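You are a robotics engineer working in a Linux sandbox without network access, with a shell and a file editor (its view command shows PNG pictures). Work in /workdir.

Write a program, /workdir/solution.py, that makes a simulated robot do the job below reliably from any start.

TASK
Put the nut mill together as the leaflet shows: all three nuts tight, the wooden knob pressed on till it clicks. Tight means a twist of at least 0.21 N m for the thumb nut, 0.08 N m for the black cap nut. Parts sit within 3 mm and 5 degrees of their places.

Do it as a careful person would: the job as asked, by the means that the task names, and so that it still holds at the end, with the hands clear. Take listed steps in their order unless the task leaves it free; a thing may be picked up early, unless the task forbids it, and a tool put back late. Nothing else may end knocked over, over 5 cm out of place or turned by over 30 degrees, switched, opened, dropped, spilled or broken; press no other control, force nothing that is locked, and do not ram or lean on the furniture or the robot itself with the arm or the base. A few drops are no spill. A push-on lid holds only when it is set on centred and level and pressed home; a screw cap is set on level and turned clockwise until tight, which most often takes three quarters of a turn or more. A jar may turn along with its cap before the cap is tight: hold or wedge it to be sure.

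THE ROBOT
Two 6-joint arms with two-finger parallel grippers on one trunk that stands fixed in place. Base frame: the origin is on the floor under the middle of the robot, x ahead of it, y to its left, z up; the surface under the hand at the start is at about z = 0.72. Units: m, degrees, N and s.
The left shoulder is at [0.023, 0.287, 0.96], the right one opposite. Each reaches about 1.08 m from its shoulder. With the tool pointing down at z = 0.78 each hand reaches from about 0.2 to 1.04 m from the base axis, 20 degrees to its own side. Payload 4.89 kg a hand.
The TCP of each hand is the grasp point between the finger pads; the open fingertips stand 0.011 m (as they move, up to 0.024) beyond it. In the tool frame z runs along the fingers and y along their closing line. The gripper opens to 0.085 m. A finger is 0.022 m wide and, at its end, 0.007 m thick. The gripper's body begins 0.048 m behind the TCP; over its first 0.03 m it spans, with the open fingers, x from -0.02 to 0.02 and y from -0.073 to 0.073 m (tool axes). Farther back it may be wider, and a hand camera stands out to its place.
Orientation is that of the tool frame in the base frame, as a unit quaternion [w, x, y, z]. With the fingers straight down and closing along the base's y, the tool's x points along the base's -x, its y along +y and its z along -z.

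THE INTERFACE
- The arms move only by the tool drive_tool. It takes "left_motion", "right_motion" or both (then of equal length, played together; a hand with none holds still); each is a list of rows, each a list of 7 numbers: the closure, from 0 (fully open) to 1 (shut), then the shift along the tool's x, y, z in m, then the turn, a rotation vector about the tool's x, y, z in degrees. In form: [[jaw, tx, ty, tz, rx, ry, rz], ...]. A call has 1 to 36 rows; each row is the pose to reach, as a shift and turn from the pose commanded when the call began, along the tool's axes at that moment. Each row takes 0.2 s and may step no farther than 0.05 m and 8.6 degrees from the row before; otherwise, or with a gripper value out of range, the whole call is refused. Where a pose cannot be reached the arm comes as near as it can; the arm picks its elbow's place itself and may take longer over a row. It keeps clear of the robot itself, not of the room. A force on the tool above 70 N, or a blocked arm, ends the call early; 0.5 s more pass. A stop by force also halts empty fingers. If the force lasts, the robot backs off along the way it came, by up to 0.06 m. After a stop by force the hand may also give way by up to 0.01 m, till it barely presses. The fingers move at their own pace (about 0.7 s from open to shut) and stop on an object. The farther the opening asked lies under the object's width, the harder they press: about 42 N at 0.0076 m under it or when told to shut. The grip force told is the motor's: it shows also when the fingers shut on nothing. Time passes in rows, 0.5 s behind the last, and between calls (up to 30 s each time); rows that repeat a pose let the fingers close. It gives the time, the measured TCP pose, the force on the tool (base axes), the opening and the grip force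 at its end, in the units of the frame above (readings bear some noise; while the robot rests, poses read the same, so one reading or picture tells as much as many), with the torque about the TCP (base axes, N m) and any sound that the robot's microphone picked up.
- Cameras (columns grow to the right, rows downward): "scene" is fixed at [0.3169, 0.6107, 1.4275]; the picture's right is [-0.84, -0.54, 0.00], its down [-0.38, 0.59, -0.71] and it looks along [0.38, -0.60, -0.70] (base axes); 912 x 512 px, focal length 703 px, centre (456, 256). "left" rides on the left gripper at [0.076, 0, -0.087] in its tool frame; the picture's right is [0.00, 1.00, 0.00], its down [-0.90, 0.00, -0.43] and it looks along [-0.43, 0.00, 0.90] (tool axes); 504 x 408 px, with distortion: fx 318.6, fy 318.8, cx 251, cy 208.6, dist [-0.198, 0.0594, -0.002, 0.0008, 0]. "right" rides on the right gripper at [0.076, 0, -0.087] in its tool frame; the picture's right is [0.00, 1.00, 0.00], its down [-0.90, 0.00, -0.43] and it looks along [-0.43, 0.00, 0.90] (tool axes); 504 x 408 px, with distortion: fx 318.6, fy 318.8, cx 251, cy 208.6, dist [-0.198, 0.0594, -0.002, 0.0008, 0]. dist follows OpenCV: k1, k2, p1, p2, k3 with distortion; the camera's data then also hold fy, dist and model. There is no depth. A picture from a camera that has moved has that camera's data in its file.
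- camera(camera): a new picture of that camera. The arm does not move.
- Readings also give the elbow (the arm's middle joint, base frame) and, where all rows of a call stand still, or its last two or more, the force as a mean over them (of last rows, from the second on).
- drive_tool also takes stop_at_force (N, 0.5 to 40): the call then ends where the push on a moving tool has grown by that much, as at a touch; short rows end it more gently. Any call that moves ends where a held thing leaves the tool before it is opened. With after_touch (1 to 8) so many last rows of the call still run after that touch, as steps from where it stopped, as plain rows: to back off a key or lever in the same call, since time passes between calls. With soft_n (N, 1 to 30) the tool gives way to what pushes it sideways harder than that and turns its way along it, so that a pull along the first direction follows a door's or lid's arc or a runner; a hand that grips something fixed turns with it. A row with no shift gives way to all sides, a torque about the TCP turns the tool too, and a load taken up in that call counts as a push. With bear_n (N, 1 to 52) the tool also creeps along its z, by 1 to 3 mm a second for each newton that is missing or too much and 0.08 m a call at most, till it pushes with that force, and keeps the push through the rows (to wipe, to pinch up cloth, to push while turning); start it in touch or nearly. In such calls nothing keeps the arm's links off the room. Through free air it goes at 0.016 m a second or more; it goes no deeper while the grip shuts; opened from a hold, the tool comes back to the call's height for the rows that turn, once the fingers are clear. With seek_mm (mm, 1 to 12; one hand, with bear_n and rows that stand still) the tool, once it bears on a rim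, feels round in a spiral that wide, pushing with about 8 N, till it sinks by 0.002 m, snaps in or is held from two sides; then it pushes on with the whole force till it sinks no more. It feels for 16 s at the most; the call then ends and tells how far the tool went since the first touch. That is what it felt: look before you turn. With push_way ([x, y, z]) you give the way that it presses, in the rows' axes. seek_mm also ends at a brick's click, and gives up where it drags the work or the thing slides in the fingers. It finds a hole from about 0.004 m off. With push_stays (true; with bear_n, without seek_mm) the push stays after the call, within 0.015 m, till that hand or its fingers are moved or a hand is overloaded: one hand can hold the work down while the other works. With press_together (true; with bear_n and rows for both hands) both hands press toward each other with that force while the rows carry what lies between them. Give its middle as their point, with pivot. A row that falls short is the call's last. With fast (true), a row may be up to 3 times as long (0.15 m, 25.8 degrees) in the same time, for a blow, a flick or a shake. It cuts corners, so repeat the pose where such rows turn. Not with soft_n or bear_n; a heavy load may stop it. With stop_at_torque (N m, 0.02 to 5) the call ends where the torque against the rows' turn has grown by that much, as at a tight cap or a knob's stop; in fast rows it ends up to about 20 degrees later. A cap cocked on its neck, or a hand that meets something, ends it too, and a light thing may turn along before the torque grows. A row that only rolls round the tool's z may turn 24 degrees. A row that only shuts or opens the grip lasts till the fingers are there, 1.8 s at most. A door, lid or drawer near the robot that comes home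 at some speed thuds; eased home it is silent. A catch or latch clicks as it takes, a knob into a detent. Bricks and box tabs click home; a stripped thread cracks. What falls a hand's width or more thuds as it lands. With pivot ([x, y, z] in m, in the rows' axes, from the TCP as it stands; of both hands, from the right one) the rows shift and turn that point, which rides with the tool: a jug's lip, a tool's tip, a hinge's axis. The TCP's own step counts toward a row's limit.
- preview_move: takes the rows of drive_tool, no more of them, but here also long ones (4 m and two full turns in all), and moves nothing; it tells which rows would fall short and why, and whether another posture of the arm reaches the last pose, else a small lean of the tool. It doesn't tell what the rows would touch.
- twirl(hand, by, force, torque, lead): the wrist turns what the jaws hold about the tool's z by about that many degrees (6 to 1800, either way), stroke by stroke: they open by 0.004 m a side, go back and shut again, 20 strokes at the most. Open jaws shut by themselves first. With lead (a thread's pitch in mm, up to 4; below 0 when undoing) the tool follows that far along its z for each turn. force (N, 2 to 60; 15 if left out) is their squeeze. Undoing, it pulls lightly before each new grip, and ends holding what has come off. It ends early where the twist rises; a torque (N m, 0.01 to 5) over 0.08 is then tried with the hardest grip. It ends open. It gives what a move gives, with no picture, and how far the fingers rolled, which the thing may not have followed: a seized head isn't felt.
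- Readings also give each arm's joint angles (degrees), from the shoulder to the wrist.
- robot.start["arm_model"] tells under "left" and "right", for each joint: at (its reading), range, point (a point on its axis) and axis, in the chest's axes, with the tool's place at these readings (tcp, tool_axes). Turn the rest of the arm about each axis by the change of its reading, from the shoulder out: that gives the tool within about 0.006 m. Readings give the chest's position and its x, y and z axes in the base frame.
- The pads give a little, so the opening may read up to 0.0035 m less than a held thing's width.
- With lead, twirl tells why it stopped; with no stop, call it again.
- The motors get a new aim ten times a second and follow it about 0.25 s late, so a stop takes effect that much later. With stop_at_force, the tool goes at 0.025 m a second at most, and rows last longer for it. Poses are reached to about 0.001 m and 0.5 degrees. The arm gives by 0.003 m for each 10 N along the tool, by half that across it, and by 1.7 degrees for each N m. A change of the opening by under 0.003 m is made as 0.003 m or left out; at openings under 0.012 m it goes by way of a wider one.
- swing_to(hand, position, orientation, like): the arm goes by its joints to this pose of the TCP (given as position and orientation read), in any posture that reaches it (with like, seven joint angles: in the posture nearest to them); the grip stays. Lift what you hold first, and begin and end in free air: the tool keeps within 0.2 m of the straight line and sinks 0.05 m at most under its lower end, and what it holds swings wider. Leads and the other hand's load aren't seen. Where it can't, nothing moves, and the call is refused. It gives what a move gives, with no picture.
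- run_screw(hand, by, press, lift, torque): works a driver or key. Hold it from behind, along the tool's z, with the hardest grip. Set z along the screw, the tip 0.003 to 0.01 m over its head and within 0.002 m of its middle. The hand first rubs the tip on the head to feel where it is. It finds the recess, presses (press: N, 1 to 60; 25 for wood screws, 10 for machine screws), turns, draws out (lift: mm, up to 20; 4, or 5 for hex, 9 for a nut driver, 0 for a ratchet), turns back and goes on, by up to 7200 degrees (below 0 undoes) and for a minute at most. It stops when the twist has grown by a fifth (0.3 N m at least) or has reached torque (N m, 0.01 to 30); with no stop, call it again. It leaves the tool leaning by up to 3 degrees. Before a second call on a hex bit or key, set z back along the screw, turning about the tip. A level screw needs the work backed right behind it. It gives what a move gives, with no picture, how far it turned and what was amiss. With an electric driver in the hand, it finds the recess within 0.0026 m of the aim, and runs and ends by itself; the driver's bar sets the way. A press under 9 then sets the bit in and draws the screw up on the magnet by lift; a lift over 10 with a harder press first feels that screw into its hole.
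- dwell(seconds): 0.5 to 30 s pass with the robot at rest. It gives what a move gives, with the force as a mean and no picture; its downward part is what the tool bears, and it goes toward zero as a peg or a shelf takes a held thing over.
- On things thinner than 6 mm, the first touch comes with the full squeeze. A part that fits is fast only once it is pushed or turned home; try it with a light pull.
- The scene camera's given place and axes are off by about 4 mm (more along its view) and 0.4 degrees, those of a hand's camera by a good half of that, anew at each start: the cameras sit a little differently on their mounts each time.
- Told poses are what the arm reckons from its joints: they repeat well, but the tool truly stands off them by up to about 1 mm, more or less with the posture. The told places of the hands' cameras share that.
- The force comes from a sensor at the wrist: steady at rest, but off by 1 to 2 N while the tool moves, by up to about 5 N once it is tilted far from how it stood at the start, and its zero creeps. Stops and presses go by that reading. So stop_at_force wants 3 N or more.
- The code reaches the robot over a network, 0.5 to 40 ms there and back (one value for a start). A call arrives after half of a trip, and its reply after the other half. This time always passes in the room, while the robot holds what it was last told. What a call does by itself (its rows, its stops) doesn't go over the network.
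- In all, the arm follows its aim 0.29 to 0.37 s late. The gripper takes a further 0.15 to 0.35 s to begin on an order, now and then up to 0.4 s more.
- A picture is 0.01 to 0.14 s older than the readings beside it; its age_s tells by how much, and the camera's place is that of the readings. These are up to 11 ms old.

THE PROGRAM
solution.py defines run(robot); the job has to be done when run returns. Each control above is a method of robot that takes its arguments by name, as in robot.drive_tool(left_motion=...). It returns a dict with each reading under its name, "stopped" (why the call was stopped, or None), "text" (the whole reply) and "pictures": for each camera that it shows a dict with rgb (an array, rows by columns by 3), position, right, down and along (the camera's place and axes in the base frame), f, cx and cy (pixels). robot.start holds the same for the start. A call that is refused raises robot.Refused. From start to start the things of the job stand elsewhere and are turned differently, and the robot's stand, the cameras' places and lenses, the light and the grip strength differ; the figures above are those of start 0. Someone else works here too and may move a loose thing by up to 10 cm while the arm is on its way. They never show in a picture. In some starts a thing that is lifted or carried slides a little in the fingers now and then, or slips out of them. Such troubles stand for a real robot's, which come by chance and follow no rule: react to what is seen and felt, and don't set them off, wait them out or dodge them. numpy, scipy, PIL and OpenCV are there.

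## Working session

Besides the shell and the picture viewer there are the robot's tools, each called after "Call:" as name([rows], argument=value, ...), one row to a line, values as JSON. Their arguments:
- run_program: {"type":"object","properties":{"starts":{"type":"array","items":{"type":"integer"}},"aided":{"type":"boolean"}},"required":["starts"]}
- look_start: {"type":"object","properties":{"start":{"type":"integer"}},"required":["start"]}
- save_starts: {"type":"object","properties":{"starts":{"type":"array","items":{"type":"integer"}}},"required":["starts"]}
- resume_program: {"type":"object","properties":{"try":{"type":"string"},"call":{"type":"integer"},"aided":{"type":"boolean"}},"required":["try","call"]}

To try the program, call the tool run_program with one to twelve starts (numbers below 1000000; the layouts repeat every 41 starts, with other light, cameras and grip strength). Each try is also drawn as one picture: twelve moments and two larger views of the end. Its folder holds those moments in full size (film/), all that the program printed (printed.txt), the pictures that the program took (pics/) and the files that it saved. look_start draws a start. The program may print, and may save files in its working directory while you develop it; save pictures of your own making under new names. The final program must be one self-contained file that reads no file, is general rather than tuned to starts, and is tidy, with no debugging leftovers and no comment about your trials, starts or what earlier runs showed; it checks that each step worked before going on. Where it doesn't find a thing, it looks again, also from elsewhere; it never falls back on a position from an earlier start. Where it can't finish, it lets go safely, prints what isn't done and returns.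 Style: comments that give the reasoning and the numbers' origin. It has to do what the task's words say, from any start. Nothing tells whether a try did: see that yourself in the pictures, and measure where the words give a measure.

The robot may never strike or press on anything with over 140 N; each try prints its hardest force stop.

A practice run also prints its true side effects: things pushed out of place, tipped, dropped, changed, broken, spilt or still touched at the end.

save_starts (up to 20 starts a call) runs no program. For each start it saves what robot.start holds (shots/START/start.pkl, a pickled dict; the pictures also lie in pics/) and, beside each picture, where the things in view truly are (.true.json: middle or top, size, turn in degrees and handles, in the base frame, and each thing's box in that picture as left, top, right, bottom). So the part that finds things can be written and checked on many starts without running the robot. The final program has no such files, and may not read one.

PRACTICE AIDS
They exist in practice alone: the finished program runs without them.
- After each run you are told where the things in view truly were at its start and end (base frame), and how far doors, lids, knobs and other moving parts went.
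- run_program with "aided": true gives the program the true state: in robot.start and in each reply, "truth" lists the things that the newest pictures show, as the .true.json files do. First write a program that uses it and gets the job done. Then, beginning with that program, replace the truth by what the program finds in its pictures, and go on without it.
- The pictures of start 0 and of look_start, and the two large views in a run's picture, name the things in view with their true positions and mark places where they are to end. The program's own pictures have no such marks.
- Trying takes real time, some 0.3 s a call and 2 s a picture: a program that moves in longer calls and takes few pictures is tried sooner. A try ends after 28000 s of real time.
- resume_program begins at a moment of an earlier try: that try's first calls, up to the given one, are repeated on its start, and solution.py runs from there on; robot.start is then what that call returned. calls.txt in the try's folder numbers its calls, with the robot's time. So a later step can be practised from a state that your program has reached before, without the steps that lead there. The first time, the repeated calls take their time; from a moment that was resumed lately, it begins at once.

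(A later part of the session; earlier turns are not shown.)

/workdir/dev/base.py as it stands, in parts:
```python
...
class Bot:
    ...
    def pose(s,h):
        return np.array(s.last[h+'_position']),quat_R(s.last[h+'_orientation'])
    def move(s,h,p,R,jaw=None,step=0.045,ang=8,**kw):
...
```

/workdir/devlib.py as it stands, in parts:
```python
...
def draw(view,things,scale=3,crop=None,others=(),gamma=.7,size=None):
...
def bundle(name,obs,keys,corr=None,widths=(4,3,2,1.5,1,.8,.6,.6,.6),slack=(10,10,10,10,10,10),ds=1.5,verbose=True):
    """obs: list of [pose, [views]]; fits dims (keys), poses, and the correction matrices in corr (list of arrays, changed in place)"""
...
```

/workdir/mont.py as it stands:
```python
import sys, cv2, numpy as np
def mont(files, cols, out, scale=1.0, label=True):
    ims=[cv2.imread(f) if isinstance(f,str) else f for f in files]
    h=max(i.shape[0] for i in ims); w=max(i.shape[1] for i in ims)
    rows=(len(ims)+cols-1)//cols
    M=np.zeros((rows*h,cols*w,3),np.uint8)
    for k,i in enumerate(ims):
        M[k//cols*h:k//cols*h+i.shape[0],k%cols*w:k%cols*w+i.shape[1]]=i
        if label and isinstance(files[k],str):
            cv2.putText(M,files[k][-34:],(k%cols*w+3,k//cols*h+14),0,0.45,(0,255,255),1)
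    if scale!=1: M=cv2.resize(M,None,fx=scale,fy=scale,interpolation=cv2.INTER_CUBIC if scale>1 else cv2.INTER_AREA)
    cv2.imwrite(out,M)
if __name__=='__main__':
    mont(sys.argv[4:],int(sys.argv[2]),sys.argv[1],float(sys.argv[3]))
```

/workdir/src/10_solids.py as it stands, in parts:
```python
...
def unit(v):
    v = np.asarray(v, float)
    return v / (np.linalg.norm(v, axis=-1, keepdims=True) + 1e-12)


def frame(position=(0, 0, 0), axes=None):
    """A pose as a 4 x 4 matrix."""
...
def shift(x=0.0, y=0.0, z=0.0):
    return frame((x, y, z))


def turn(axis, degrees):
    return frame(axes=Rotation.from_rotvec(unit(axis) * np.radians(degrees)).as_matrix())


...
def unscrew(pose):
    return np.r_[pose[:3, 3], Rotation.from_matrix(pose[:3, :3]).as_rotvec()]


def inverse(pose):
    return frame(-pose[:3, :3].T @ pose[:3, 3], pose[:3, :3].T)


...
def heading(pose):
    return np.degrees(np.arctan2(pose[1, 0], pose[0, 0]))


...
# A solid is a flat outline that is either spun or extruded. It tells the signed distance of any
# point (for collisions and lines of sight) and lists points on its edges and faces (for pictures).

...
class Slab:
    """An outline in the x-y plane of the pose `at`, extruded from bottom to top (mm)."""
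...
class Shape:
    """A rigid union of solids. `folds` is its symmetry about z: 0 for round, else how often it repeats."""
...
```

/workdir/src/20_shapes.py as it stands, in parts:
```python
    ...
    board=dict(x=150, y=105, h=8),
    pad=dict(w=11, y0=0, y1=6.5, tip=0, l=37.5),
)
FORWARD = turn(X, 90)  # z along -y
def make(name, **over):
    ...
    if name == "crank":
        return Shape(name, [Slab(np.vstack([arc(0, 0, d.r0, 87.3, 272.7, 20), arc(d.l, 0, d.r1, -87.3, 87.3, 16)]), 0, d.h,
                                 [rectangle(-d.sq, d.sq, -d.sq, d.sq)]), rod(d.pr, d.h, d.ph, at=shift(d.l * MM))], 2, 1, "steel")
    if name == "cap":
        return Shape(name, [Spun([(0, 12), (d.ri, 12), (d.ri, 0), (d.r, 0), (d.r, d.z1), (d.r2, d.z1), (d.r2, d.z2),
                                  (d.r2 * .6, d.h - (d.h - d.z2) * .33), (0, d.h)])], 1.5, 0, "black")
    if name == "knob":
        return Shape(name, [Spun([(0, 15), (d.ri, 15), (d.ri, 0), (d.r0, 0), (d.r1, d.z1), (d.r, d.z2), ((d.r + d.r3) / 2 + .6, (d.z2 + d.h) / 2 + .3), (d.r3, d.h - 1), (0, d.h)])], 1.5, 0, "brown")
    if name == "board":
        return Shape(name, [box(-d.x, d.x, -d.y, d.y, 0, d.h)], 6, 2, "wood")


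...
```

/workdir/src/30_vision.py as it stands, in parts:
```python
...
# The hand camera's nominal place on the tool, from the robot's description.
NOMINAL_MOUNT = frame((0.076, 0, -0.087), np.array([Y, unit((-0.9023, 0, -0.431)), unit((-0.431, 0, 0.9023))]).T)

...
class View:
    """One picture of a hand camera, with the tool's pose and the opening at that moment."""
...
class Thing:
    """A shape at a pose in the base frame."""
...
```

View /workdir/v/a.png

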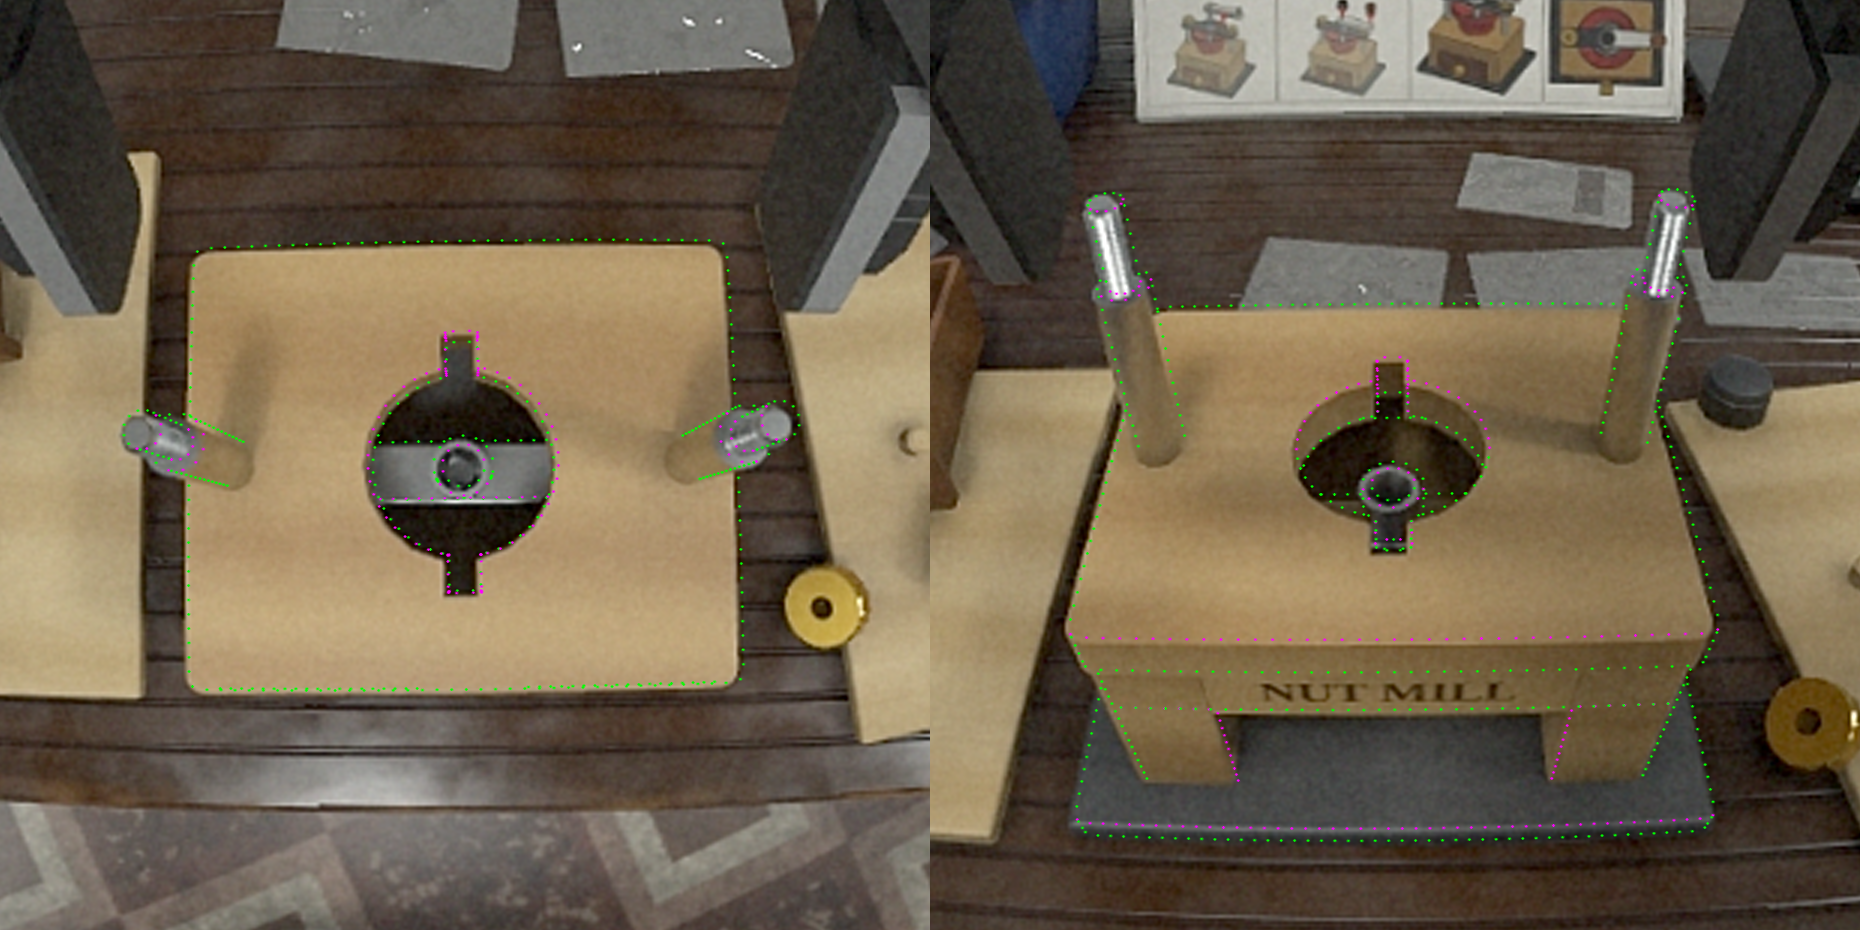

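```bash
cd /workdir; cat > t1.py <<'E'
from devlib import *
import time
L=pickle.load(open('runs/009_start9/log.pkl','rb'))
U=np.repeat((MM,np.pi/180),3)
C={'left':np.eye(4),'right':np.eye(4)}
for l in L[:15]:
    v=View(l['pic'],C['left'],.0853)
    print(l['hand'],unscrew(inverse(frame(l['pose'][0],l['pose'][1]))@v.tool)/U,l['pic']['age_s'])
for s in range(6):
    d=pickle.load(open(f'shots/{s}/start.pkl','rb'))
    for h in C:
        q=d[h+'_orientation']; T=frame(d[h+'_position'],Rotation.from_quat(q[1:]+q[:1]).as_matrix())
        print(unscrew(inverse(T)@View(d['pictures'][h],C[h],.0853).tool)/U)
V={h:[View(l['pic'],C[h],.0853) for l in L if l['name']=='mill' and l['hand']==h] for h in C}
D['mill'].update(bz=10,wy=59,ox=46,oz=54,tz=91,ty=61,ci=6,ct=75,sz=168)
obs=[[shift(.681,-.122,.72)@turn(Z,-90),[v]] for h in C for v in V[h]]
bundle('mill',obs,[],slack=(3,3,3,1,1,1),widths=(6,4,3,2,1.5))
sh=bundle('mill',obs,[k for k in D['mill'] if k not in('px',)],slack=(3,3,3,1,1,1),widths=(3,2,2,1.5,1,.8,.6,.6))
for o in obs: print(unscrew(inverse(shift(.681,-.122,.72)@turn(Z,-90)@shift(z=.092))@o[0]@shift(z=.092))/U)
mont([draw(obs[k][1][0],[Thing(sh,obs[k][0])],3,310) for k in (0,2)],2,'v/a.png')
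E
python3 t1.py
```

```text
right [-0.63  0.56  1.52 -0.03  0.07 -0.06] 0.029
right [-0.09  0.41  1.22 -0.06  0.13 -0.03] 0.027
right [ 0.44  0.48  1.34 -0.02  0.11 -0.01] 0.049
right [-0.77  0.39  1.15 -0.1   0.03  0.08] 0.04
right [-1.02  0.11  1.04 -0.03 -0.06  0.07] 0.031
right [ 0.57  0.39  1.31 -0.02  0.17  0.07] 0.038
right [ 0.03 -0.3   1.11  0.12  0.16 -0.1 ] 0.039
right [ 0.18 -0.09  1.36  0.01  0.15  0.04] 0.03
left [-1.64 -0.57  0.25 -0.04  0.16 -0.05] 0.023
left [-1.1  -0.29  0.74 -0.07  0.12  0.04] 0.055
left [-1.08  0.92  0.42  0.07  0.05 -0.12] 0.046
left [-0.4   0.97  0.24  0.08  0.05 -0.05] 0.037
left [-0.19 -1.19  0.57 -0.08  0.09 -0.02] 0.044
left [ 0.25 -0.73  0.14 -0.11  0.   -0.02] 0.035
left [-1.11  0.13  0.26  0.05  0.1   0.06] 0.041
[-0.3  -1.2   0.4  -0.05  0.    0.07]
[-0.44  0.3   0.95 -0.    0.04  0.04]
[-1.18  0.32  0.4  -0.03  0.08 -0.05]
[-0.08  0.62  1.2  -0.04  0.08 -0.06]
[ 0.75 -1.28  0.54  0.03  0.03  0.09]
[-0.92 -0.17  1.47  0.03  0.05  0.1 ]
[0.36 0.63 0.15 0.03 0.04 0.02]
[ 0.21 -0.27  1.11  0.02  0.12 -0.05]
[-0.94  0.71  0.45 -0.06  0.04 -0.02]
[ 0.27  0.27  0.94 -0.02  0.06  0.07]
[ 0.09 -1.05  0.35  0.06  0.19  0.08]
[-0.72 -0.16  0.86  0.03  0.12 -0.02]
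mill  med|r|=0.49
mill bx=92.96(0.07) by=72.86(0.05) bz=10.05(0.20) wx=72.77(0.07) wy=58.99(0.05) ox=45.55(0.12) oz=54.30(0.22) tz0=76.73(0.19) tz=90.74(0.18) tx=75.07(0.03) ty=61.26(0.03) hr=25.79(0.02) kw=4.45(0.03) kl=35.53(0.06) kz=84.00(0.75) pr=6.31(0.02) pz=144.59(0.20) sr=3.87(0.02) sz=166.88(0.20) cy=8.63(0.04) cz=60.50(0.21) cr=8.56(0.03) ci=6.10(0.04) ct=74.79(0.19) med|r|=0.24
[ 2.5  -0.09  4.57  0.26 -0.29  0.46]
[ 2.41 -0.97  3.57  0.04 -0.31  0.29]
[-0.11 -1.06  4.04 -0.18 -0.24  0.39]
[-0.97 -0.13  4.25 -0.76 -0.3   0.4 ]
[ 3.11  1.55  4.    0.35 -0.08  0.42]
[1.36 3.17 4.45 0.3  0.33 0.42]
[ 2.2  -1.1   4.14  0.05 -0.39  0.32]
[-0.99  1.34  0.84 -0.33 -0.3   0.42]
[-0.82  1.1   0.99  0.01 -0.27  0.33]
[-1.04  0.78  1.14 -0.19 -0.29  0.12]
[-1.7   0.48  1.18  0.29  0.04  0.22]
[-1.37 -0.59  0.84  0.27  0.27  0.29]
[-0.27  1.49  0.55 -0.08 -0.32  0.24]
[ 0.95  0.43  0.79 -0.44 -0.13  0.33]
[-0.01  1.03  1.07 -0.1  -0.09  0.37]
```

```bash
cd /workdir; cat > t1.py <<'E'
from devlib import *
import time
L=pickle.load(open('runs/009_start9/log.pkl','rb'))
U=np.repeat((MM,np.pi/180),3)
C={'left':np.eye(4),'right':np.eye(4)}
for h in C:
    A=[];B=[]
    for l in L:
        if l['hand']!=h or l['name']!='mill': continue
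        v=View(l['pic'],C['left'],.0853); T=frame(l['pose'][0],l['pose'][1])
        A.append(np.c_[np.eye(3),T[:3,:3]]); B.append((v.told[:3,3]-T[:3,3])*1000)
    x=np.linalg.lstsq(np.vstack(A),np.concatenate(B),rcond=None)[0]; print(h,x,(np.vstack(A)@x-np.concatenate(B)).reshape(-1,3).T)
for l in L[15:]:
    v=View(l['pic'],C['left'],.0853)
    print(l['hand'],unscrew(inverse(frame(l['pose'][0],l['pose'][1]))@v.tool)/U,l['pose'][0]*1000, v.told[:3,3]*1000)
D['mill'].update(bx=93,by=73,bz=10,wx=72.8,wy=59,ox=45.6,oz=54,tz0=76.5,tz=90.7,ty=61.2,ci=6.1,ct=74.8,sz=167,pz=144.6,pr=6.3,hr=25.8)
D0=dict(D['mill'])
for mode in 0,1:
    D['mill']=dict(D0)
    C={'left':np.eye(4),'right':np.eye(4)}
    V={h:[] for h in C}
    for l in L:
        if l['name']=='mill':
            v=View(l['pic'],C[l['hand']],.0853)
            if mode: v.told=frame(*l['pose'])@NOMINAL_MOUNT
            V[l['hand']].append(v)
    obs=[[shift(.681,-.122,.72)@turn(Z,-90),V[h]] for h in C]
    bundle('mill',obs,[],list(C.values()),slack=(3,3,3,.1,.1,2),widths=(6,4,3,2,1.5,1,1,1))
    sh=bundle('mill',obs,[k for k in D['mill'] if k!='px'],list(C.values()),slack=(3,3,3,.1,.1,2),widths=(1,.8,.6,.6))
    for (pose,vs) in obs:
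        print(pose[:3,3]*1000,heading(pose))
        print(np.array([unscrew(shift(z=-.09)@inverse(pose)@fit(sh,pose,[v],(3,3,3,1,1,1))[0]@shift(z=.09))/U for v in vs]).T)
E
python3 t1.py
```

```text
left [  1.12  -0.47  -0.2   75.7   -0.03 -86.99] [[-0.46 -0.   -0.1   0.17  0.08  0.14  0.17]
 [ 0.2  -0.16 -0.15  0.05  0.32 -0.07 -0.19]
 [-0.16  0.01  0.07 -0.03  0.24 -0.13  0.01]]
right [ -0.17   0.45  -1.27  75.61   0.03 -87.13] [[ 0.04 -0.06  0.01 -0.17  0.1  -0.11  0.06  0.12]
 [ 0.04  0.21  0.04 -0.15  0.1  -0.29  0.12 -0.07]
 [ 0.3  -0.1   0.2  -0.07  0.02 -0.01 -0.26 -0.08]]
right [ 0.83  0.74  1.   -0.11  0.08  0.04] [ 566.   -55.4 1070.5] [ 487.5 -133.5 1038.3]
right [ 0.69  0.68  1.   -0.08  0.12  0.07] [ 565.7  -55.3 1070.5] [ 487.3 -133.4 1038.4]
right [ 0.69  0.68  1.   -0.08  0.12  0.07] [ 565.7  -55.3 1070.5] [ 487.3 -133.4 1038.4]
right [ 0.69  0.68  1.   -0.08  0.12  0.07] [ 565.7  -55.3 1070.5] [ 487.3 -133.4 1038.4]
right [ 0.72  0.74  0.94 -0.07  0.13  0.07] [ 565.7  -55.2 1070.5] [ 487.2 -133.3 1038.4]
right [ 0.69  0.68  1.   -0.08  0.12  0.07] [ 565.7  -55.3 1070.5] [ 487.3 -133.4 1038.4]
left [-1.23 -0.26  0.62 -0.08  0.24 -0.09] [720.3 199.3 849.7] [645.2 199.1 935.8]
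left [-1.13 -0.16  0.51 -0.08  0.12  0.02] [720.4 199.2 849.6] [645.2 199.1 935.8]
left [-0.83 -0.46  0.38 -0.07  0.21 -0.05] [720.4 199.5 850.6] [645.2 199.1 937.2]
left [-1.04 -0.55  0.47 -0.07  0.2   0.  ] [720.2 200.8 849.7] [645.2 201.  936.2]
left [-1.02 -0.22  0.62 -0.07  0.13  0.02] [719.9 200.3 849.7] [644.6 200.3 935.8]
left [-1.18 -0.42  0.46  0.01  0.16  0.  ] [720.4 199.6 849.8] [646.  198.8 936.7]
left [-0.84 -0.47  0.48 -0.    0.18  0.09] [719.7 200.8 850.5] [644.3 199.5 936.8]
mill  med|r|=0.32
 corr [0.25 1.28 3.51 0.33 0.35 0.1 ]
 corr [-1.87 -0.64  0.32  0.14  0.31  0.01]
mill bx=92.60(0.06) by=72.37(0.05) bz=9.23(0.21) wx=72.59(0.06) wy=58.79(0.05) ox=45.46(0.12) oz=53.96(0.22) tz0=76.45(0.19) tz=90.45(0.18) tx=74.91(0.03) ty=61.13(0.03) hr=25.74(0.02) kw=4.45(0.03) kl=35.45(0.06) kz=84.00(0.75) pr=6.30(0.02) pz=143.81(0.20) sr=3.87(0.02) sz=165.94(0.20) cy=8.57(0.04) cz=60.71(0.22) cr=8.54(0.03) ci=6.08(0.05) ct=74.51(0.20) med|r|=0.29
 corr [0.2  0.17 4.21 0.09 0.36 0.05]
 corr [-1.95 -1.31  1.05  0.    0.33  0.01]
[ 682.09 -122.66  721.27] -89.50782683355004
[[ 0.06  0.01 -0.25 -0.    0.05 -0.01  0.01]
 [ 0.06  0.15  0.03 -0.04 -0.05 -0.01 -0.13]
 [ 0.23 -0.12 -0.06 -0.08 -0.09  0.05  0.12]
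 [ 0.11 -0.05 -0.02 -0.06 -0.06  0.1   0.08]
 [ 0.04  0.08  0.18 -0.1  -0.05  0.03 -0.1 ]
 [ 0.06  0.04  0.06 -0.01  0.02 -0.   -0.12]]
[ 681.01 -121.46  720.33] -89.59704137626112
[[-0.01  0.17 -0.03 -0.16 -0.02 -0.15  0.36  0.01]
 [-0.14 -0.07 -0.04  0.21 -0.03  0.31 -0.04 -0.2 ]
 [ 0.21  0.04 -0.13  0.21 -0.06 -0.32 -0.06  0.21]
 [-0.25 -0.04 -0.16 -0.02  0.05  0.09 -0.    0.03]
 [ 0.05  0.01 -0.02  0.05  0.02  0.01 -0.03  0.11]
 [ 0.04  0.05 -0.04 -0.04  0.    0.02  0.04  0.04]]
mill  med|r|=0.33
 corr [0.94 1.56 3.41 0.34 0.21 0.4 ]
 corr [-1.63 -0.12  0.13  0.2   0.24  0.01]
mill bx=92.46(0.06) by=72.37(0.05) bz=8.92(0.21) wx=72.66(0.06) wy=58.84(0.05) ox=45.44(0.11) oz=53.97(0.22) tz0=76.63(0.19) tz=90.58(0.18) tx=74.95(0.03) ty=61.20(0.03) hr=25.77(0.02) kw=4.45(0.03) kl=35.50(0.06) kz=84.00(0.75) pr=6.32(0.02) pz=144.03(0.20) sr=3.87(0.02) sz=166.05(0.20) cy=8.58(0.04) cz=60.65(0.21) cr=8.53(0.03) ci=6.09(0.05) ct=74.66(0.20) med|r|=0.29
 corr [0.86 0.43 3.92 0.1  0.23 0.27]
 corr [-1.66 -0.92  0.64  0.03  0.25  0.01]
[ 681.5  -122.29  721.69] -89.78255776798909
[[-0.08  0.15 -0.21  0.09 -0.3   0.06  0.05]
 [-0.24  0.06 -0.25  0.07 -0.    0.18  0.12]
 [ 0.22 -0.   -0.06 -0.17  0.22 -0.16  0.24]
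 [ 0.15 -0.06 -0.08 -0.09 -0.09  0.16 -0.02]
 [-0.01  0.05  0.18 -0.1  -0.08  0.01 -0.13]
 [ 0.03  0.07 -0.04 -0.02  0.02 -0.   -0.05]]
[ 681.51 -122.42  721.86] -89.62435626697739
[[-0.05  0.03 -0.21 -0.01 -0.02  0.05  0.31  0.05]
 [-0.13 -0.07 -0.15  0.1   0.11  0.13 -0.11 -0.02]
 [ 0.26  0.01  0.06 -0.   -0.26 -0.07 -0.26  0.17]
 [-0.14 -0.   -0.13  0.03  0.08  0.03 -0.05 -0.  ]
 [ 0.01 -0.02  0.01  0.01  0.02 -0.04 -0.04  0.07]
 [-0.    0.01 -0.08  0.01  0.05  0.07 -0.07  0.05]]
```

```bash
cd /workdir; python3 - <<'E'
import re
s=open('src/20_shapes.py').read()
s=re.sub(r"mill=dict\(.*?\),\n    drawer","""mill=dict(bx=94, by=74, bz=10, wx=73.8, wy=59.8, ox=46.2, oz=55, tz0=78, tz=92, tx=76.1, ty=62.1, hr=26.2, kw=4.5, kl=36, kz=84,
              px=63, pr=6.4, pz=146, sr=3.9, sz=168.7, cy=8.7, cz=61.5, cr=8.7, ci=6.2, ct=76),
    drawer""",s,flags=re.S)
s=s.replace('''    if name == "board":''','''    if name == "pad":
        half = 42.65
        return Shape(name, [Slab(np.vstack([arc(d.w - d.c, 11 + d.tip - d.c, d.c, 0, 90, 4), arc(d.c - d.w, 11 + d.tip - d.c, d.c, 90, 180, 4), [(-d.w, 11 - d.l), (d.w, 11 - d.l)]]),
                                 *sorted((side * (half + d.y0), side * (half + d.y1))), at=FORWARD) for side in (1, -1)], 1.0)
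    if name == "board":''').replace("tip=0, l=37.5","tip=0, l=37.5, c=2")
open('src/20_shapes.py','w').write(s)
s=open('src/30_vision.py').read()
s=s.replace("frame((0.076, 0, -0.087), np.array([Y, unit((-0.9023, 0, -0.431)), unit((-0.431, 0, 0.9023))]).T)","frame((0.0757, 0, -0.087), np.array([Y, unit((-0.903, 0, -0.4295)), unit((-0.4295, 0, 0.903))]).T)")
open('src/30_vision.py','w').write(s)
E
cat > t1.py <<'E'
from devlib import *
L=pickle.load(open('runs/009_start9/log.pkl','rb'))
l=L[21]; v=View(l['pic'],np.eye(4),.0853); v.__dict__['unblocked']=np.ones((408,504),np.float32)
im=draw(v,[Thing(make('pad'),v.tool)],5,gamma=.5)
cv2.imwrite('v/a.png',np.hstack([im[200:850,330:830],im[200:850,1700:2200]]))
E
python3 t1.py
```

```text
(no output)
```

View /workdir/v/a.png

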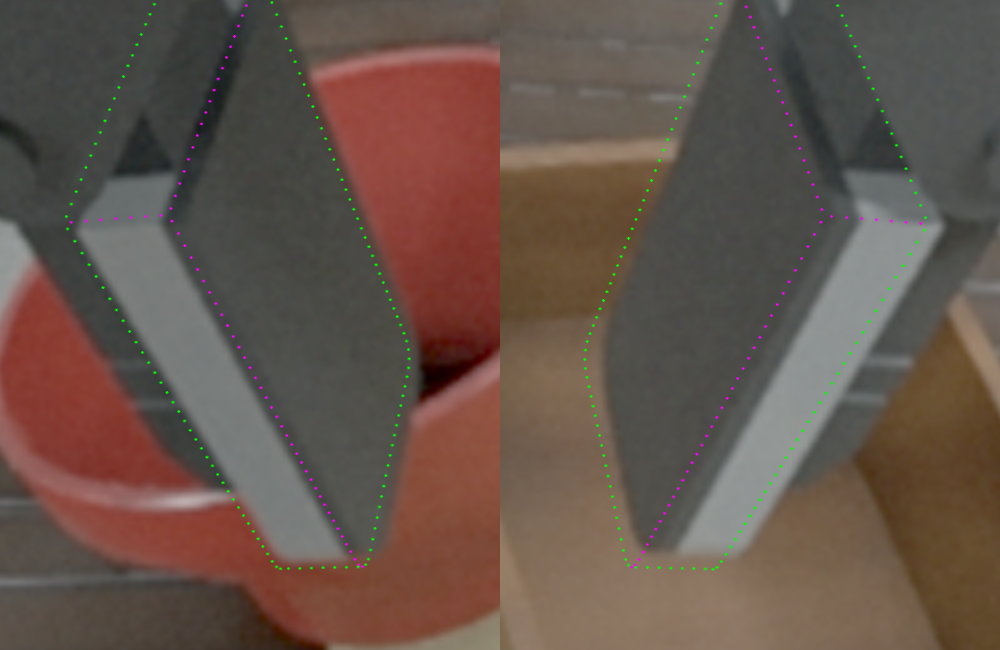

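```bash
cd /workdir && ls -la . src dev runs && cat src/10_solids.py
```

```text
.:
total 68
drwxr-xr-x  9 agent agent 4096 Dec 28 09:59 .
drwxr-xr-x 22 root  root  4096 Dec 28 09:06 ..
drwxr-xr-x  2 agent agent 4096 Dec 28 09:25 dev
-rw-r--r--  1 agent agent 3446 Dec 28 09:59 devlib.py
-rw-r--r--  1 agent agent  542 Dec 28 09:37 meas.py
-rw-r--r--  1 agent agent  766 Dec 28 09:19 mont.py
drwxr-xr-x  2 agent agent 4096 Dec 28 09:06 pics
drwxr-xr-x 13 agent agent 4096 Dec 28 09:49 runs
drwxr-xr-x 46 agent agent 4096 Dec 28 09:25 shots
-rw-r--r--  1 agent agent 4937 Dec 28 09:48 solution.py
drwxr-xr-x  2 agent agent 4096 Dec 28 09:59 src
drwxr-xr-x  3 agent agent 4096 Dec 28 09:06 start0
-rw-r--r--  1 agent agent  298 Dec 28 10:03 t1.py
-rw-r--r--  1 agent agent  309 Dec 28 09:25 tr.py
drwxr-xr-x  2 agent agent 4096 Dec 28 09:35 v

dev:
total 16
drwxr-xr-x 2 agent agent 4096 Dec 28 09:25 .
drwxr-xr-x 9 agent agent 4096 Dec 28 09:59 ..
-rw-r--r-- 1 agent agent 2654 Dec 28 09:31 base.py
-rw-r--r-- 1 agent agent 2283 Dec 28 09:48 ex1.py

runs:
total 52
drwxr-xr-x 13 agent agent 4096 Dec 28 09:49 .
drwxr-xr-x  9 agent agent 4096 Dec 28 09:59 ..
drwxr-xr-x  4 agent agent 4096 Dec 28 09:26 004_start1
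drwxr-xr-x  4 agent agent 4096 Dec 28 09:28 005_start1
drwxr-xr-x  4 agent agent 4096 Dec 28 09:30 006_start20
drwxr-xr-x  4 agent agent 4096 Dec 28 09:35 007_start5
drwxr-xr-x  4 agent agent 4096 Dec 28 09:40 008_start0
drwxr-xr-x  4 agent agent 4096 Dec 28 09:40 008_start11
drwxr-xr-x  4 agent agent 4096 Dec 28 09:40 008_start3
drwxr-xr-x  4 agent agent 4096 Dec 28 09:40 008_start7
drwxr-xr-x  4 agent agent 4096 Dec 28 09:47 009_start9
drwxr-xr-x  4 agent agent 4096 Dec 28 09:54 010_start20
drwxr-xr-x  4 agent agent 4096 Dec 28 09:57 010_start33

src:
total 44
drwxr-xr-x 2 agent agent  4096 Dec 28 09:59 .
drwxr-xr-x 9 agent agent  4096 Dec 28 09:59 ..
-rw-r--r-- 1 agent agent 13806 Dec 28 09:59 10_solids.py
-rw-r--r-- 1 agent agent  6431 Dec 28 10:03 20_shapes.py
-rw-r--r-- 1 agent agent  9295 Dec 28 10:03 30_vision.py
import functools
import itertools

import cv2
import numpy as np
from scipy.ndimage import map_coordinates
from scipy.spatial.transform import Rotation

MM = 0.001
X, Y, Z = np.eye(3)


# ---------------------------------------------------------------- rigid frames

def unit(v):
    v = np.asarray(v, float)
    return v / (np.linalg.norm(v, axis=-1, keepdims=True) + 1e-12)


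def frame(position=(0, 0, 0), axes=None):
    """A pose as a 4 x 4 matrix."""
    pose = np.eye(4)
    pose[:3, 3] = position
    if axes is not None:
        pose[:3, :3] = axes
    return pose


def shift(x=0.0, y=0.0, z=0.0):
    return frame((x, y, z))


def turn(axis, degrees):
    return frame(axes=Rotation.from_rotvec(unit(axis) * np.radians(degrees)).as_matrix())


def screw(vector):
    """The pose for six numbers: a shift (m) and a rotation vector (rad)."""
    return frame(vector[:3], Rotation.from_rotvec(vector[3:]).as_matrix())


def unscrew(pose):
    return np.r_[pose[:3, 3], Rotation.from_matrix(pose[:3, :3]).as_rotvec()]


def inverse(pose):
    return frame(-pose[:3, :3].T @ pose[:3, 3], pose[:3, :3].T)


def apply(pose, points):
    return np.asarray(points) @ pose[:3, :3].T + pose[:3, 3]


def angle_between(a, b):
    return np.degrees(np.arccos(np.clip(unit(a) @ unit(b), -1, 1)))


def swing(a, b):
    """The shortest turn that brings direction a onto direction b."""
    axis = np.cross(a, b)
    if np.linalg.norm(axis) < 1e-9:
        axis = np.cross(a, X if abs(unit(a)[0]) < 0.9 else Y)
    return turn(axis, angle_between(a, b))


def about(point, rotation):
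    """A rotation, carried out around a point."""
    return frame(point) @ rotation @ frame(-np.asarray(point))


def heading(pose):
    return np.degrees(np.arctan2(pose[1, 0], pose[0, 0]))


def wrap(degrees, period=360.0):
    return (degrees + period / 2) % period - period / 2


def apart(a, b):
    """Distance (m) and angle (degrees) between two poses."""
    step = unscrew(inverse(a) @ b)
    return np.linalg.norm(step[:3]), np.degrees(np.linalg.norm(step[3:]))


# ---------------------------------------------------------------- solids
# A solid is a flat outline that is either spun or extruded. It tells the signed distance of any
# point (for collisions and lines of sight) and lists points on its edges and faces (for pictures).

def arc(x, y, radius, start=0, end=360, pieces=32):
    angles = np.radians(np.linspace(start, end, pieces + 1))
    points = np.c_[x + radius * np.cos(angles), y + radius * np.sin(angles)]
    return points[:-1] if abs(end - start) == 360 else points


def rectangle(x0, x1, y0, y1, radius=0):
    if not radius:
        return np.array([(x1, y1), (x0, y1), (x0, y0), (x1, y0)], float)
    middles = rectangle(x0 + radius, x1 - radius, y0 + radius, y1 - radius)
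    return np.vstack([arc(x, y, radius, 90 * k, 90 * k + 90, 5) for k, (x, y) in enumerate(middles)])


class Outline:
    """A polygon with holes (given in mm, counter-clockwise) and its table of signed distances."""

    def __init__(self, outer, holes=()):
        self.loops = [np.array(outer, float) * MM] + [np.array(hole, float)[::-1] * MM for hole in holes]
        self.low, self.high = self.loops[0].min(0) - 12 * MM, self.loops[0].max(0) + 12 * MM
        self.cell = max(0.4 * MM, (self.high - self.low).max() / 200)

    def table(self):
        axes = [np.arange(low, high + self.cell, self.cell) for low, high in zip(self.low, self.high)]
        x, y = np.meshgrid(*axes, indexing="ij")
        nearest, inside = np.full(x.shape, np.inf), np.zeros(x.shape, bool)
        for loop in self.loops:
            for (ax, ay), (bx, by) in zip(loop, np.roll(loop, -1, 0)):
                dx, dy = bx - ax, by - ay
                along = np.clip(((x - ax) * dx + (y - ay) * dy) / (dx * dx + dy * dy + 1e-18), 0, 1)
                if ax or bx:  # a side on x = 0 is the axis of a spun solid, not a face
                    nearest = np.minimum(nearest, np.hypot(x - ax - along * dx, y - ay - along * dy))
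                inside ^= ((ay > y) != (by > y)) & (x < ax + (y - ay) * dx / (dy or 1e-12))
        return np.where(inside, -nearest, nearest)

    def distance(self, x, y):
        cx, cy = np.clip(x, self.low[0], self.high[0]), np.clip(y, self.low[1], self.high[1])
        inner = map_coordinates(self.table, [(cx - self.low[0]) / self.cell, (cy - self.low[1]) / self.cell],
                                order=1, mode="nearest")
        beyond = np.hypot(x - cx, y - cy)
        return np.where(beyond > 0, np.hypot(inner, beyond), inner)

    def sides(self):
        """Each side as: start, end, its outward normal and that of the side before."""
        for loop in self.loops:
            ends = np.roll(loop, -1, 0)
            normals = unit(ends - loop)[:, ::-1] * (1, -1)
            yield from zip(loop, ends, normals, np.roll(normals, 1, 0))


def spaced(a, b, step):
    count = max(1, round(np.linalg.norm(np.subtract(b, a)) / step + 0.123))
    return a + np.outer((np.arange(count) + 0.5) / count, np.subtract(b, a))


def edge_rows(points, tangent, normal_a, normal_b, convex=True):
    """Edge points as rows: place, direction, the normals of the two faces that meet there, convexity."""
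    columns = [np.broadcast_to(c, points.shape) for c in (points, tangent, normal_a, normal_b)]
    return np.hstack(columns + [np.full((len(points), 1), float(convex))])


class Spun:
    """A profile of (radius, height) corners, spun about the z axis of the pose `at`."""

    def __init__(self, profile, at=np.eye(4), colour=None):
        self.outline, self.at, self.colour = Outline(profile), at, colour

    def distance(self, points):
        return self.outline.distance(np.maximum(np.hypot(points[:, 0], points[:, 1]), self.outline.cell), points[:, 2])

    @staticmethod
    def spin(pair, angles):
        return np.c_[pair[0] * np.cos(angles), pair[0] * np.sin(angles), np.full(len(angles), pair[1])]

    @staticmethod
    def round_about(radius, step, least):
        count = max(least, round(2 * np.pi * radius / step))
        return (np.arange(count) + 0.5) * 2 * np.pi / count

    def edges(self, step):
        # Lines along the profile, 5 degrees apart: those at the limb become the outline in a picture.
        lines, half = np.radians(np.arange(0, 360, 5)), np.radians(2.5)
        for a, b, normal, before in self.outline.sides():
            if a[0] > 0:
                angles = self.round_about(a[0], step, 12)
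                yield edge_rows(self.spin(a, angles), self.spin((1, 0), angles + np.pi / 2), self.spin(normal, angles),
                                self.spin(before, angles), before[0] * normal[1] - before[1] * normal[0] > 0)
            if normal[0] > 0.1:
                for point in spaced(a, b, step):
                    yield edge_rows(self.spin(point, lines), self.spin(unit(b - a), lines),
                                    self.spin(normal, lines + half), self.spin(normal, lines - half))

    def faces(self, step):
        for a, b, normal, _ in self.outline.sides():
            if a[0] or b[0]:
                for point in spaced(a, b, step):
                    angles = self.round_about(point[0], step, 4)
                    yield np.c_[self.spin(point, angles), self.spin(normal, angles)]


class Slab:
    """An outline in the x-y plane of the pose `at`, extruded from bottom to top (mm)."""

    def __init__(self, outer, bottom, top, holes=(), at=np.eye(4), colour=None):
        self.outline, self.bottom, self.top = Outline(outer, holes), bottom * MM, top * MM
        self.at, self.colour = at, colour

    def distance(self, points):
        across = self.outline.distance(points[:, 0], points[:, 1])
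        along = np.maximum(self.bottom - points[:, 2], points[:, 2] - self.top)
        return np.where((across > 0) & (along > 0), np.hypot(across, along), np.maximum(across, along))

    def rim(self, step):
        """Points round the outline, with their normals; of very short sides only some give one."""
        walked = 0.0
        for a, b, normal, _ in self.outline.sides():
            walked += np.linalg.norm(b - a)
            if walked > 0.6 * step:
                walked = 0.0
                yield spaced(np.r_[a, 0], np.r_[b, 0], step), np.r_[normal, 0]

    def edges(self, step):
        for points, normal in self.rim(step):
            for height, face in ((self.bottom, -Z), (self.top, Z)):
                yield edge_rows(points + height * Z, np.cross(Z, normal), normal, face)
        for a, _, normal, before in self.outline.sides():
            yield edge_rows(spaced(np.r_[a, self.bottom], np.r_[a, self.top], step), Z, np.r_[normal, 0],
                            np.r_[before, 0], before[0] * normal[1] - before[1] * normal[0] > 0)

    def faces(self, step):
        for points, normal in self.rim(step):
            for height in spaced(self.bottom * Z, self.top * Z, step):
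                yield np.c_[points + height, np.tile(normal, (len(points), 1))]
        low, high = self.outline.loops[0].min(0), self.outline.loops[0].max(0)
        x, y = (grid.ravel() for grid in np.meshgrid(*spaced(low, high, step * 1.4).T))
        flat = np.c_[x, y, 0 * x][self.outline.distance(x, y) < -0.5 * MM]
        for height, face in ((self.bottom, -Z), (self.top, Z)):
            yield np.c_[flat + height * Z, np.tile(face, (len(flat), 1))]


def box(x0, x1, y0, y1, z0, z1, **more):
    return Slab(rectangle(x0, x1, y0, y1), z0, z1, **more)


def rod(radius, bottom, top, **more):
    return Spun([(0, bottom), (radius, bottom), (radius, top), (0, top)], **more)


class Shape:
    """A rigid union of solids. `folds` is its symmetry about z: 0 for round, else how often it repeats."""

    def __init__(self, name, solids, step=2.0, folds=1, colour=None):
        self.name, self.solids, self.step, self.folds, self.colour = name, solids, step * MM, folds, colour
        self.into = [inverse(solid.at) for solid in solids]
        self.templates = {}

    def distance(self, points):
        return np.min([s.distance(apply(into, points)) for s, into in zip(self.solids, self.into)], axis=0)

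    def gather(self, kind, step):
        """The edge or face rows of all solids in the shape's frame, and the solid that each belongs to."""
        blocks = []
        for solid in self.solids:
            rows = np.vstack(list(getattr(solid, kind)(step)))
            for k in range(0, rows.shape[1] - 2, 3):
                rows[:, k:k + 3] = rows[:, k:k + 3] @ solid.at[:3, :3].T
            rows[:, :3] += solid.at[:3, 3]
            blocks.append(rows)
        return np.vstack(blocks), np.repeat(np.arange(len(blocks)), [len(rows) for rows in blocks])

    def edges(self):
        rows, _ = self.gather("edges", self.step)
        return rows[self.distance(rows[:, :3] + unit(rows[:, 6:9] + rows[:, 9:12]) * 0.8 * MM) > 0.1 * MM]

    def faces(self):
        """Points on the surface with their normals, and the name of the colour at each."""
        rows, owner = self.gather("faces", 1.5 * self.step)
        bare = self.distance(rows[:, :3] + rows[:, 3:] * 0.8 * MM) > 0.1 * MM
        return rows[bare], np.array([s.colour or self.colour or "" for s in self.solids])[owner[bare]]

    def skin(self):
        """Points all over the surface, corners included, for collision tests."""
        return np.vstack([self.faces[0][:, :3], self.edges[self.sharp(self.edges), :3]])

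    def middle(self):
        return (self.skin.min(0) + self.skin.max(0)) / 2

    def radius(self):
        return np.linalg.norm(self.skin - self.middle, axis=1).max()

    @staticmethod
    def sharp(rows):
        return np.sum(rows[:, 6:9] * rows[:, 9:12], 1) < np.cos(np.radians(28))

    def hides(self, points, eye):
        """Which of these points the shape hides from the eye (both in its frame); marches along the rays."""
        rays, hidden = unit(eye - points), np.zeros(len(points), bool)
        nearest = np.sum((self.middle - points) * rays, 1)
        half = np.sqrt(np.maximum(self.radius ** 2 + nearest ** 2 - np.sum((self.middle - points) ** 2, 1), 0))
        gone = np.maximum(nearest - half, 1.0 * MM)
        end = np.minimum(nearest + half, np.linalg.norm(eye - points, axis=1))
        for count in range(30):
            live = np.flatnonzero(~hidden & (gone < end))
            if not len(live):
                break
            free = self.distance(points[live] + rays[live] * gone[live, None])
            hidden[live] = free < -0.05 * MM
            gone[live] += np.maximum(free, (1.2 + 0.1 * count) * MM)
        return hidden

    def contour(self, eye):
        """The edge points that show from the eye: place, direction, and how sure they are to show as an edge."""
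        rows = self.edges
        to_eye = eye - rows[:, :3]
        front_a, front_b = np.sum(to_eye * rows[:, 6:9], 1) > 0, np.sum(to_eye * rows[:, 9:12], 1) > 0
        limb = (front_a != front_b) & (rows[:, 12] > 0)
        shown = limb | (front_a & front_b & self.sharp(rows))
        rows, limb = rows[shown], limb[shown]
        clear = ~self.hides(rows[:, :3] + unit(rows[:, 6:9] + rows[:, 9:12]) * 0.5 * MM, eye)
        return rows[clear, :3], rows[clear, 3:6], np.where(limb, 1.0, 0.6)[clear]

    def surface(self, eye):
        """The face points that show from the eye, and their colours' names."""
        rows, colours = self.faces
        shown = np.flatnonzero(np.sum(unit(eye - rows[:, :3]) * rows[:, 3:], 1) > 0.4)
        shown = shown[::1 + len(shown) // 300]
        shown = shown[~self.hides(rows[shown, :3] + rows[shown, 3:] * 0.5 * MM, eye)]
        return rows[shown, :3], colours[shown]
```

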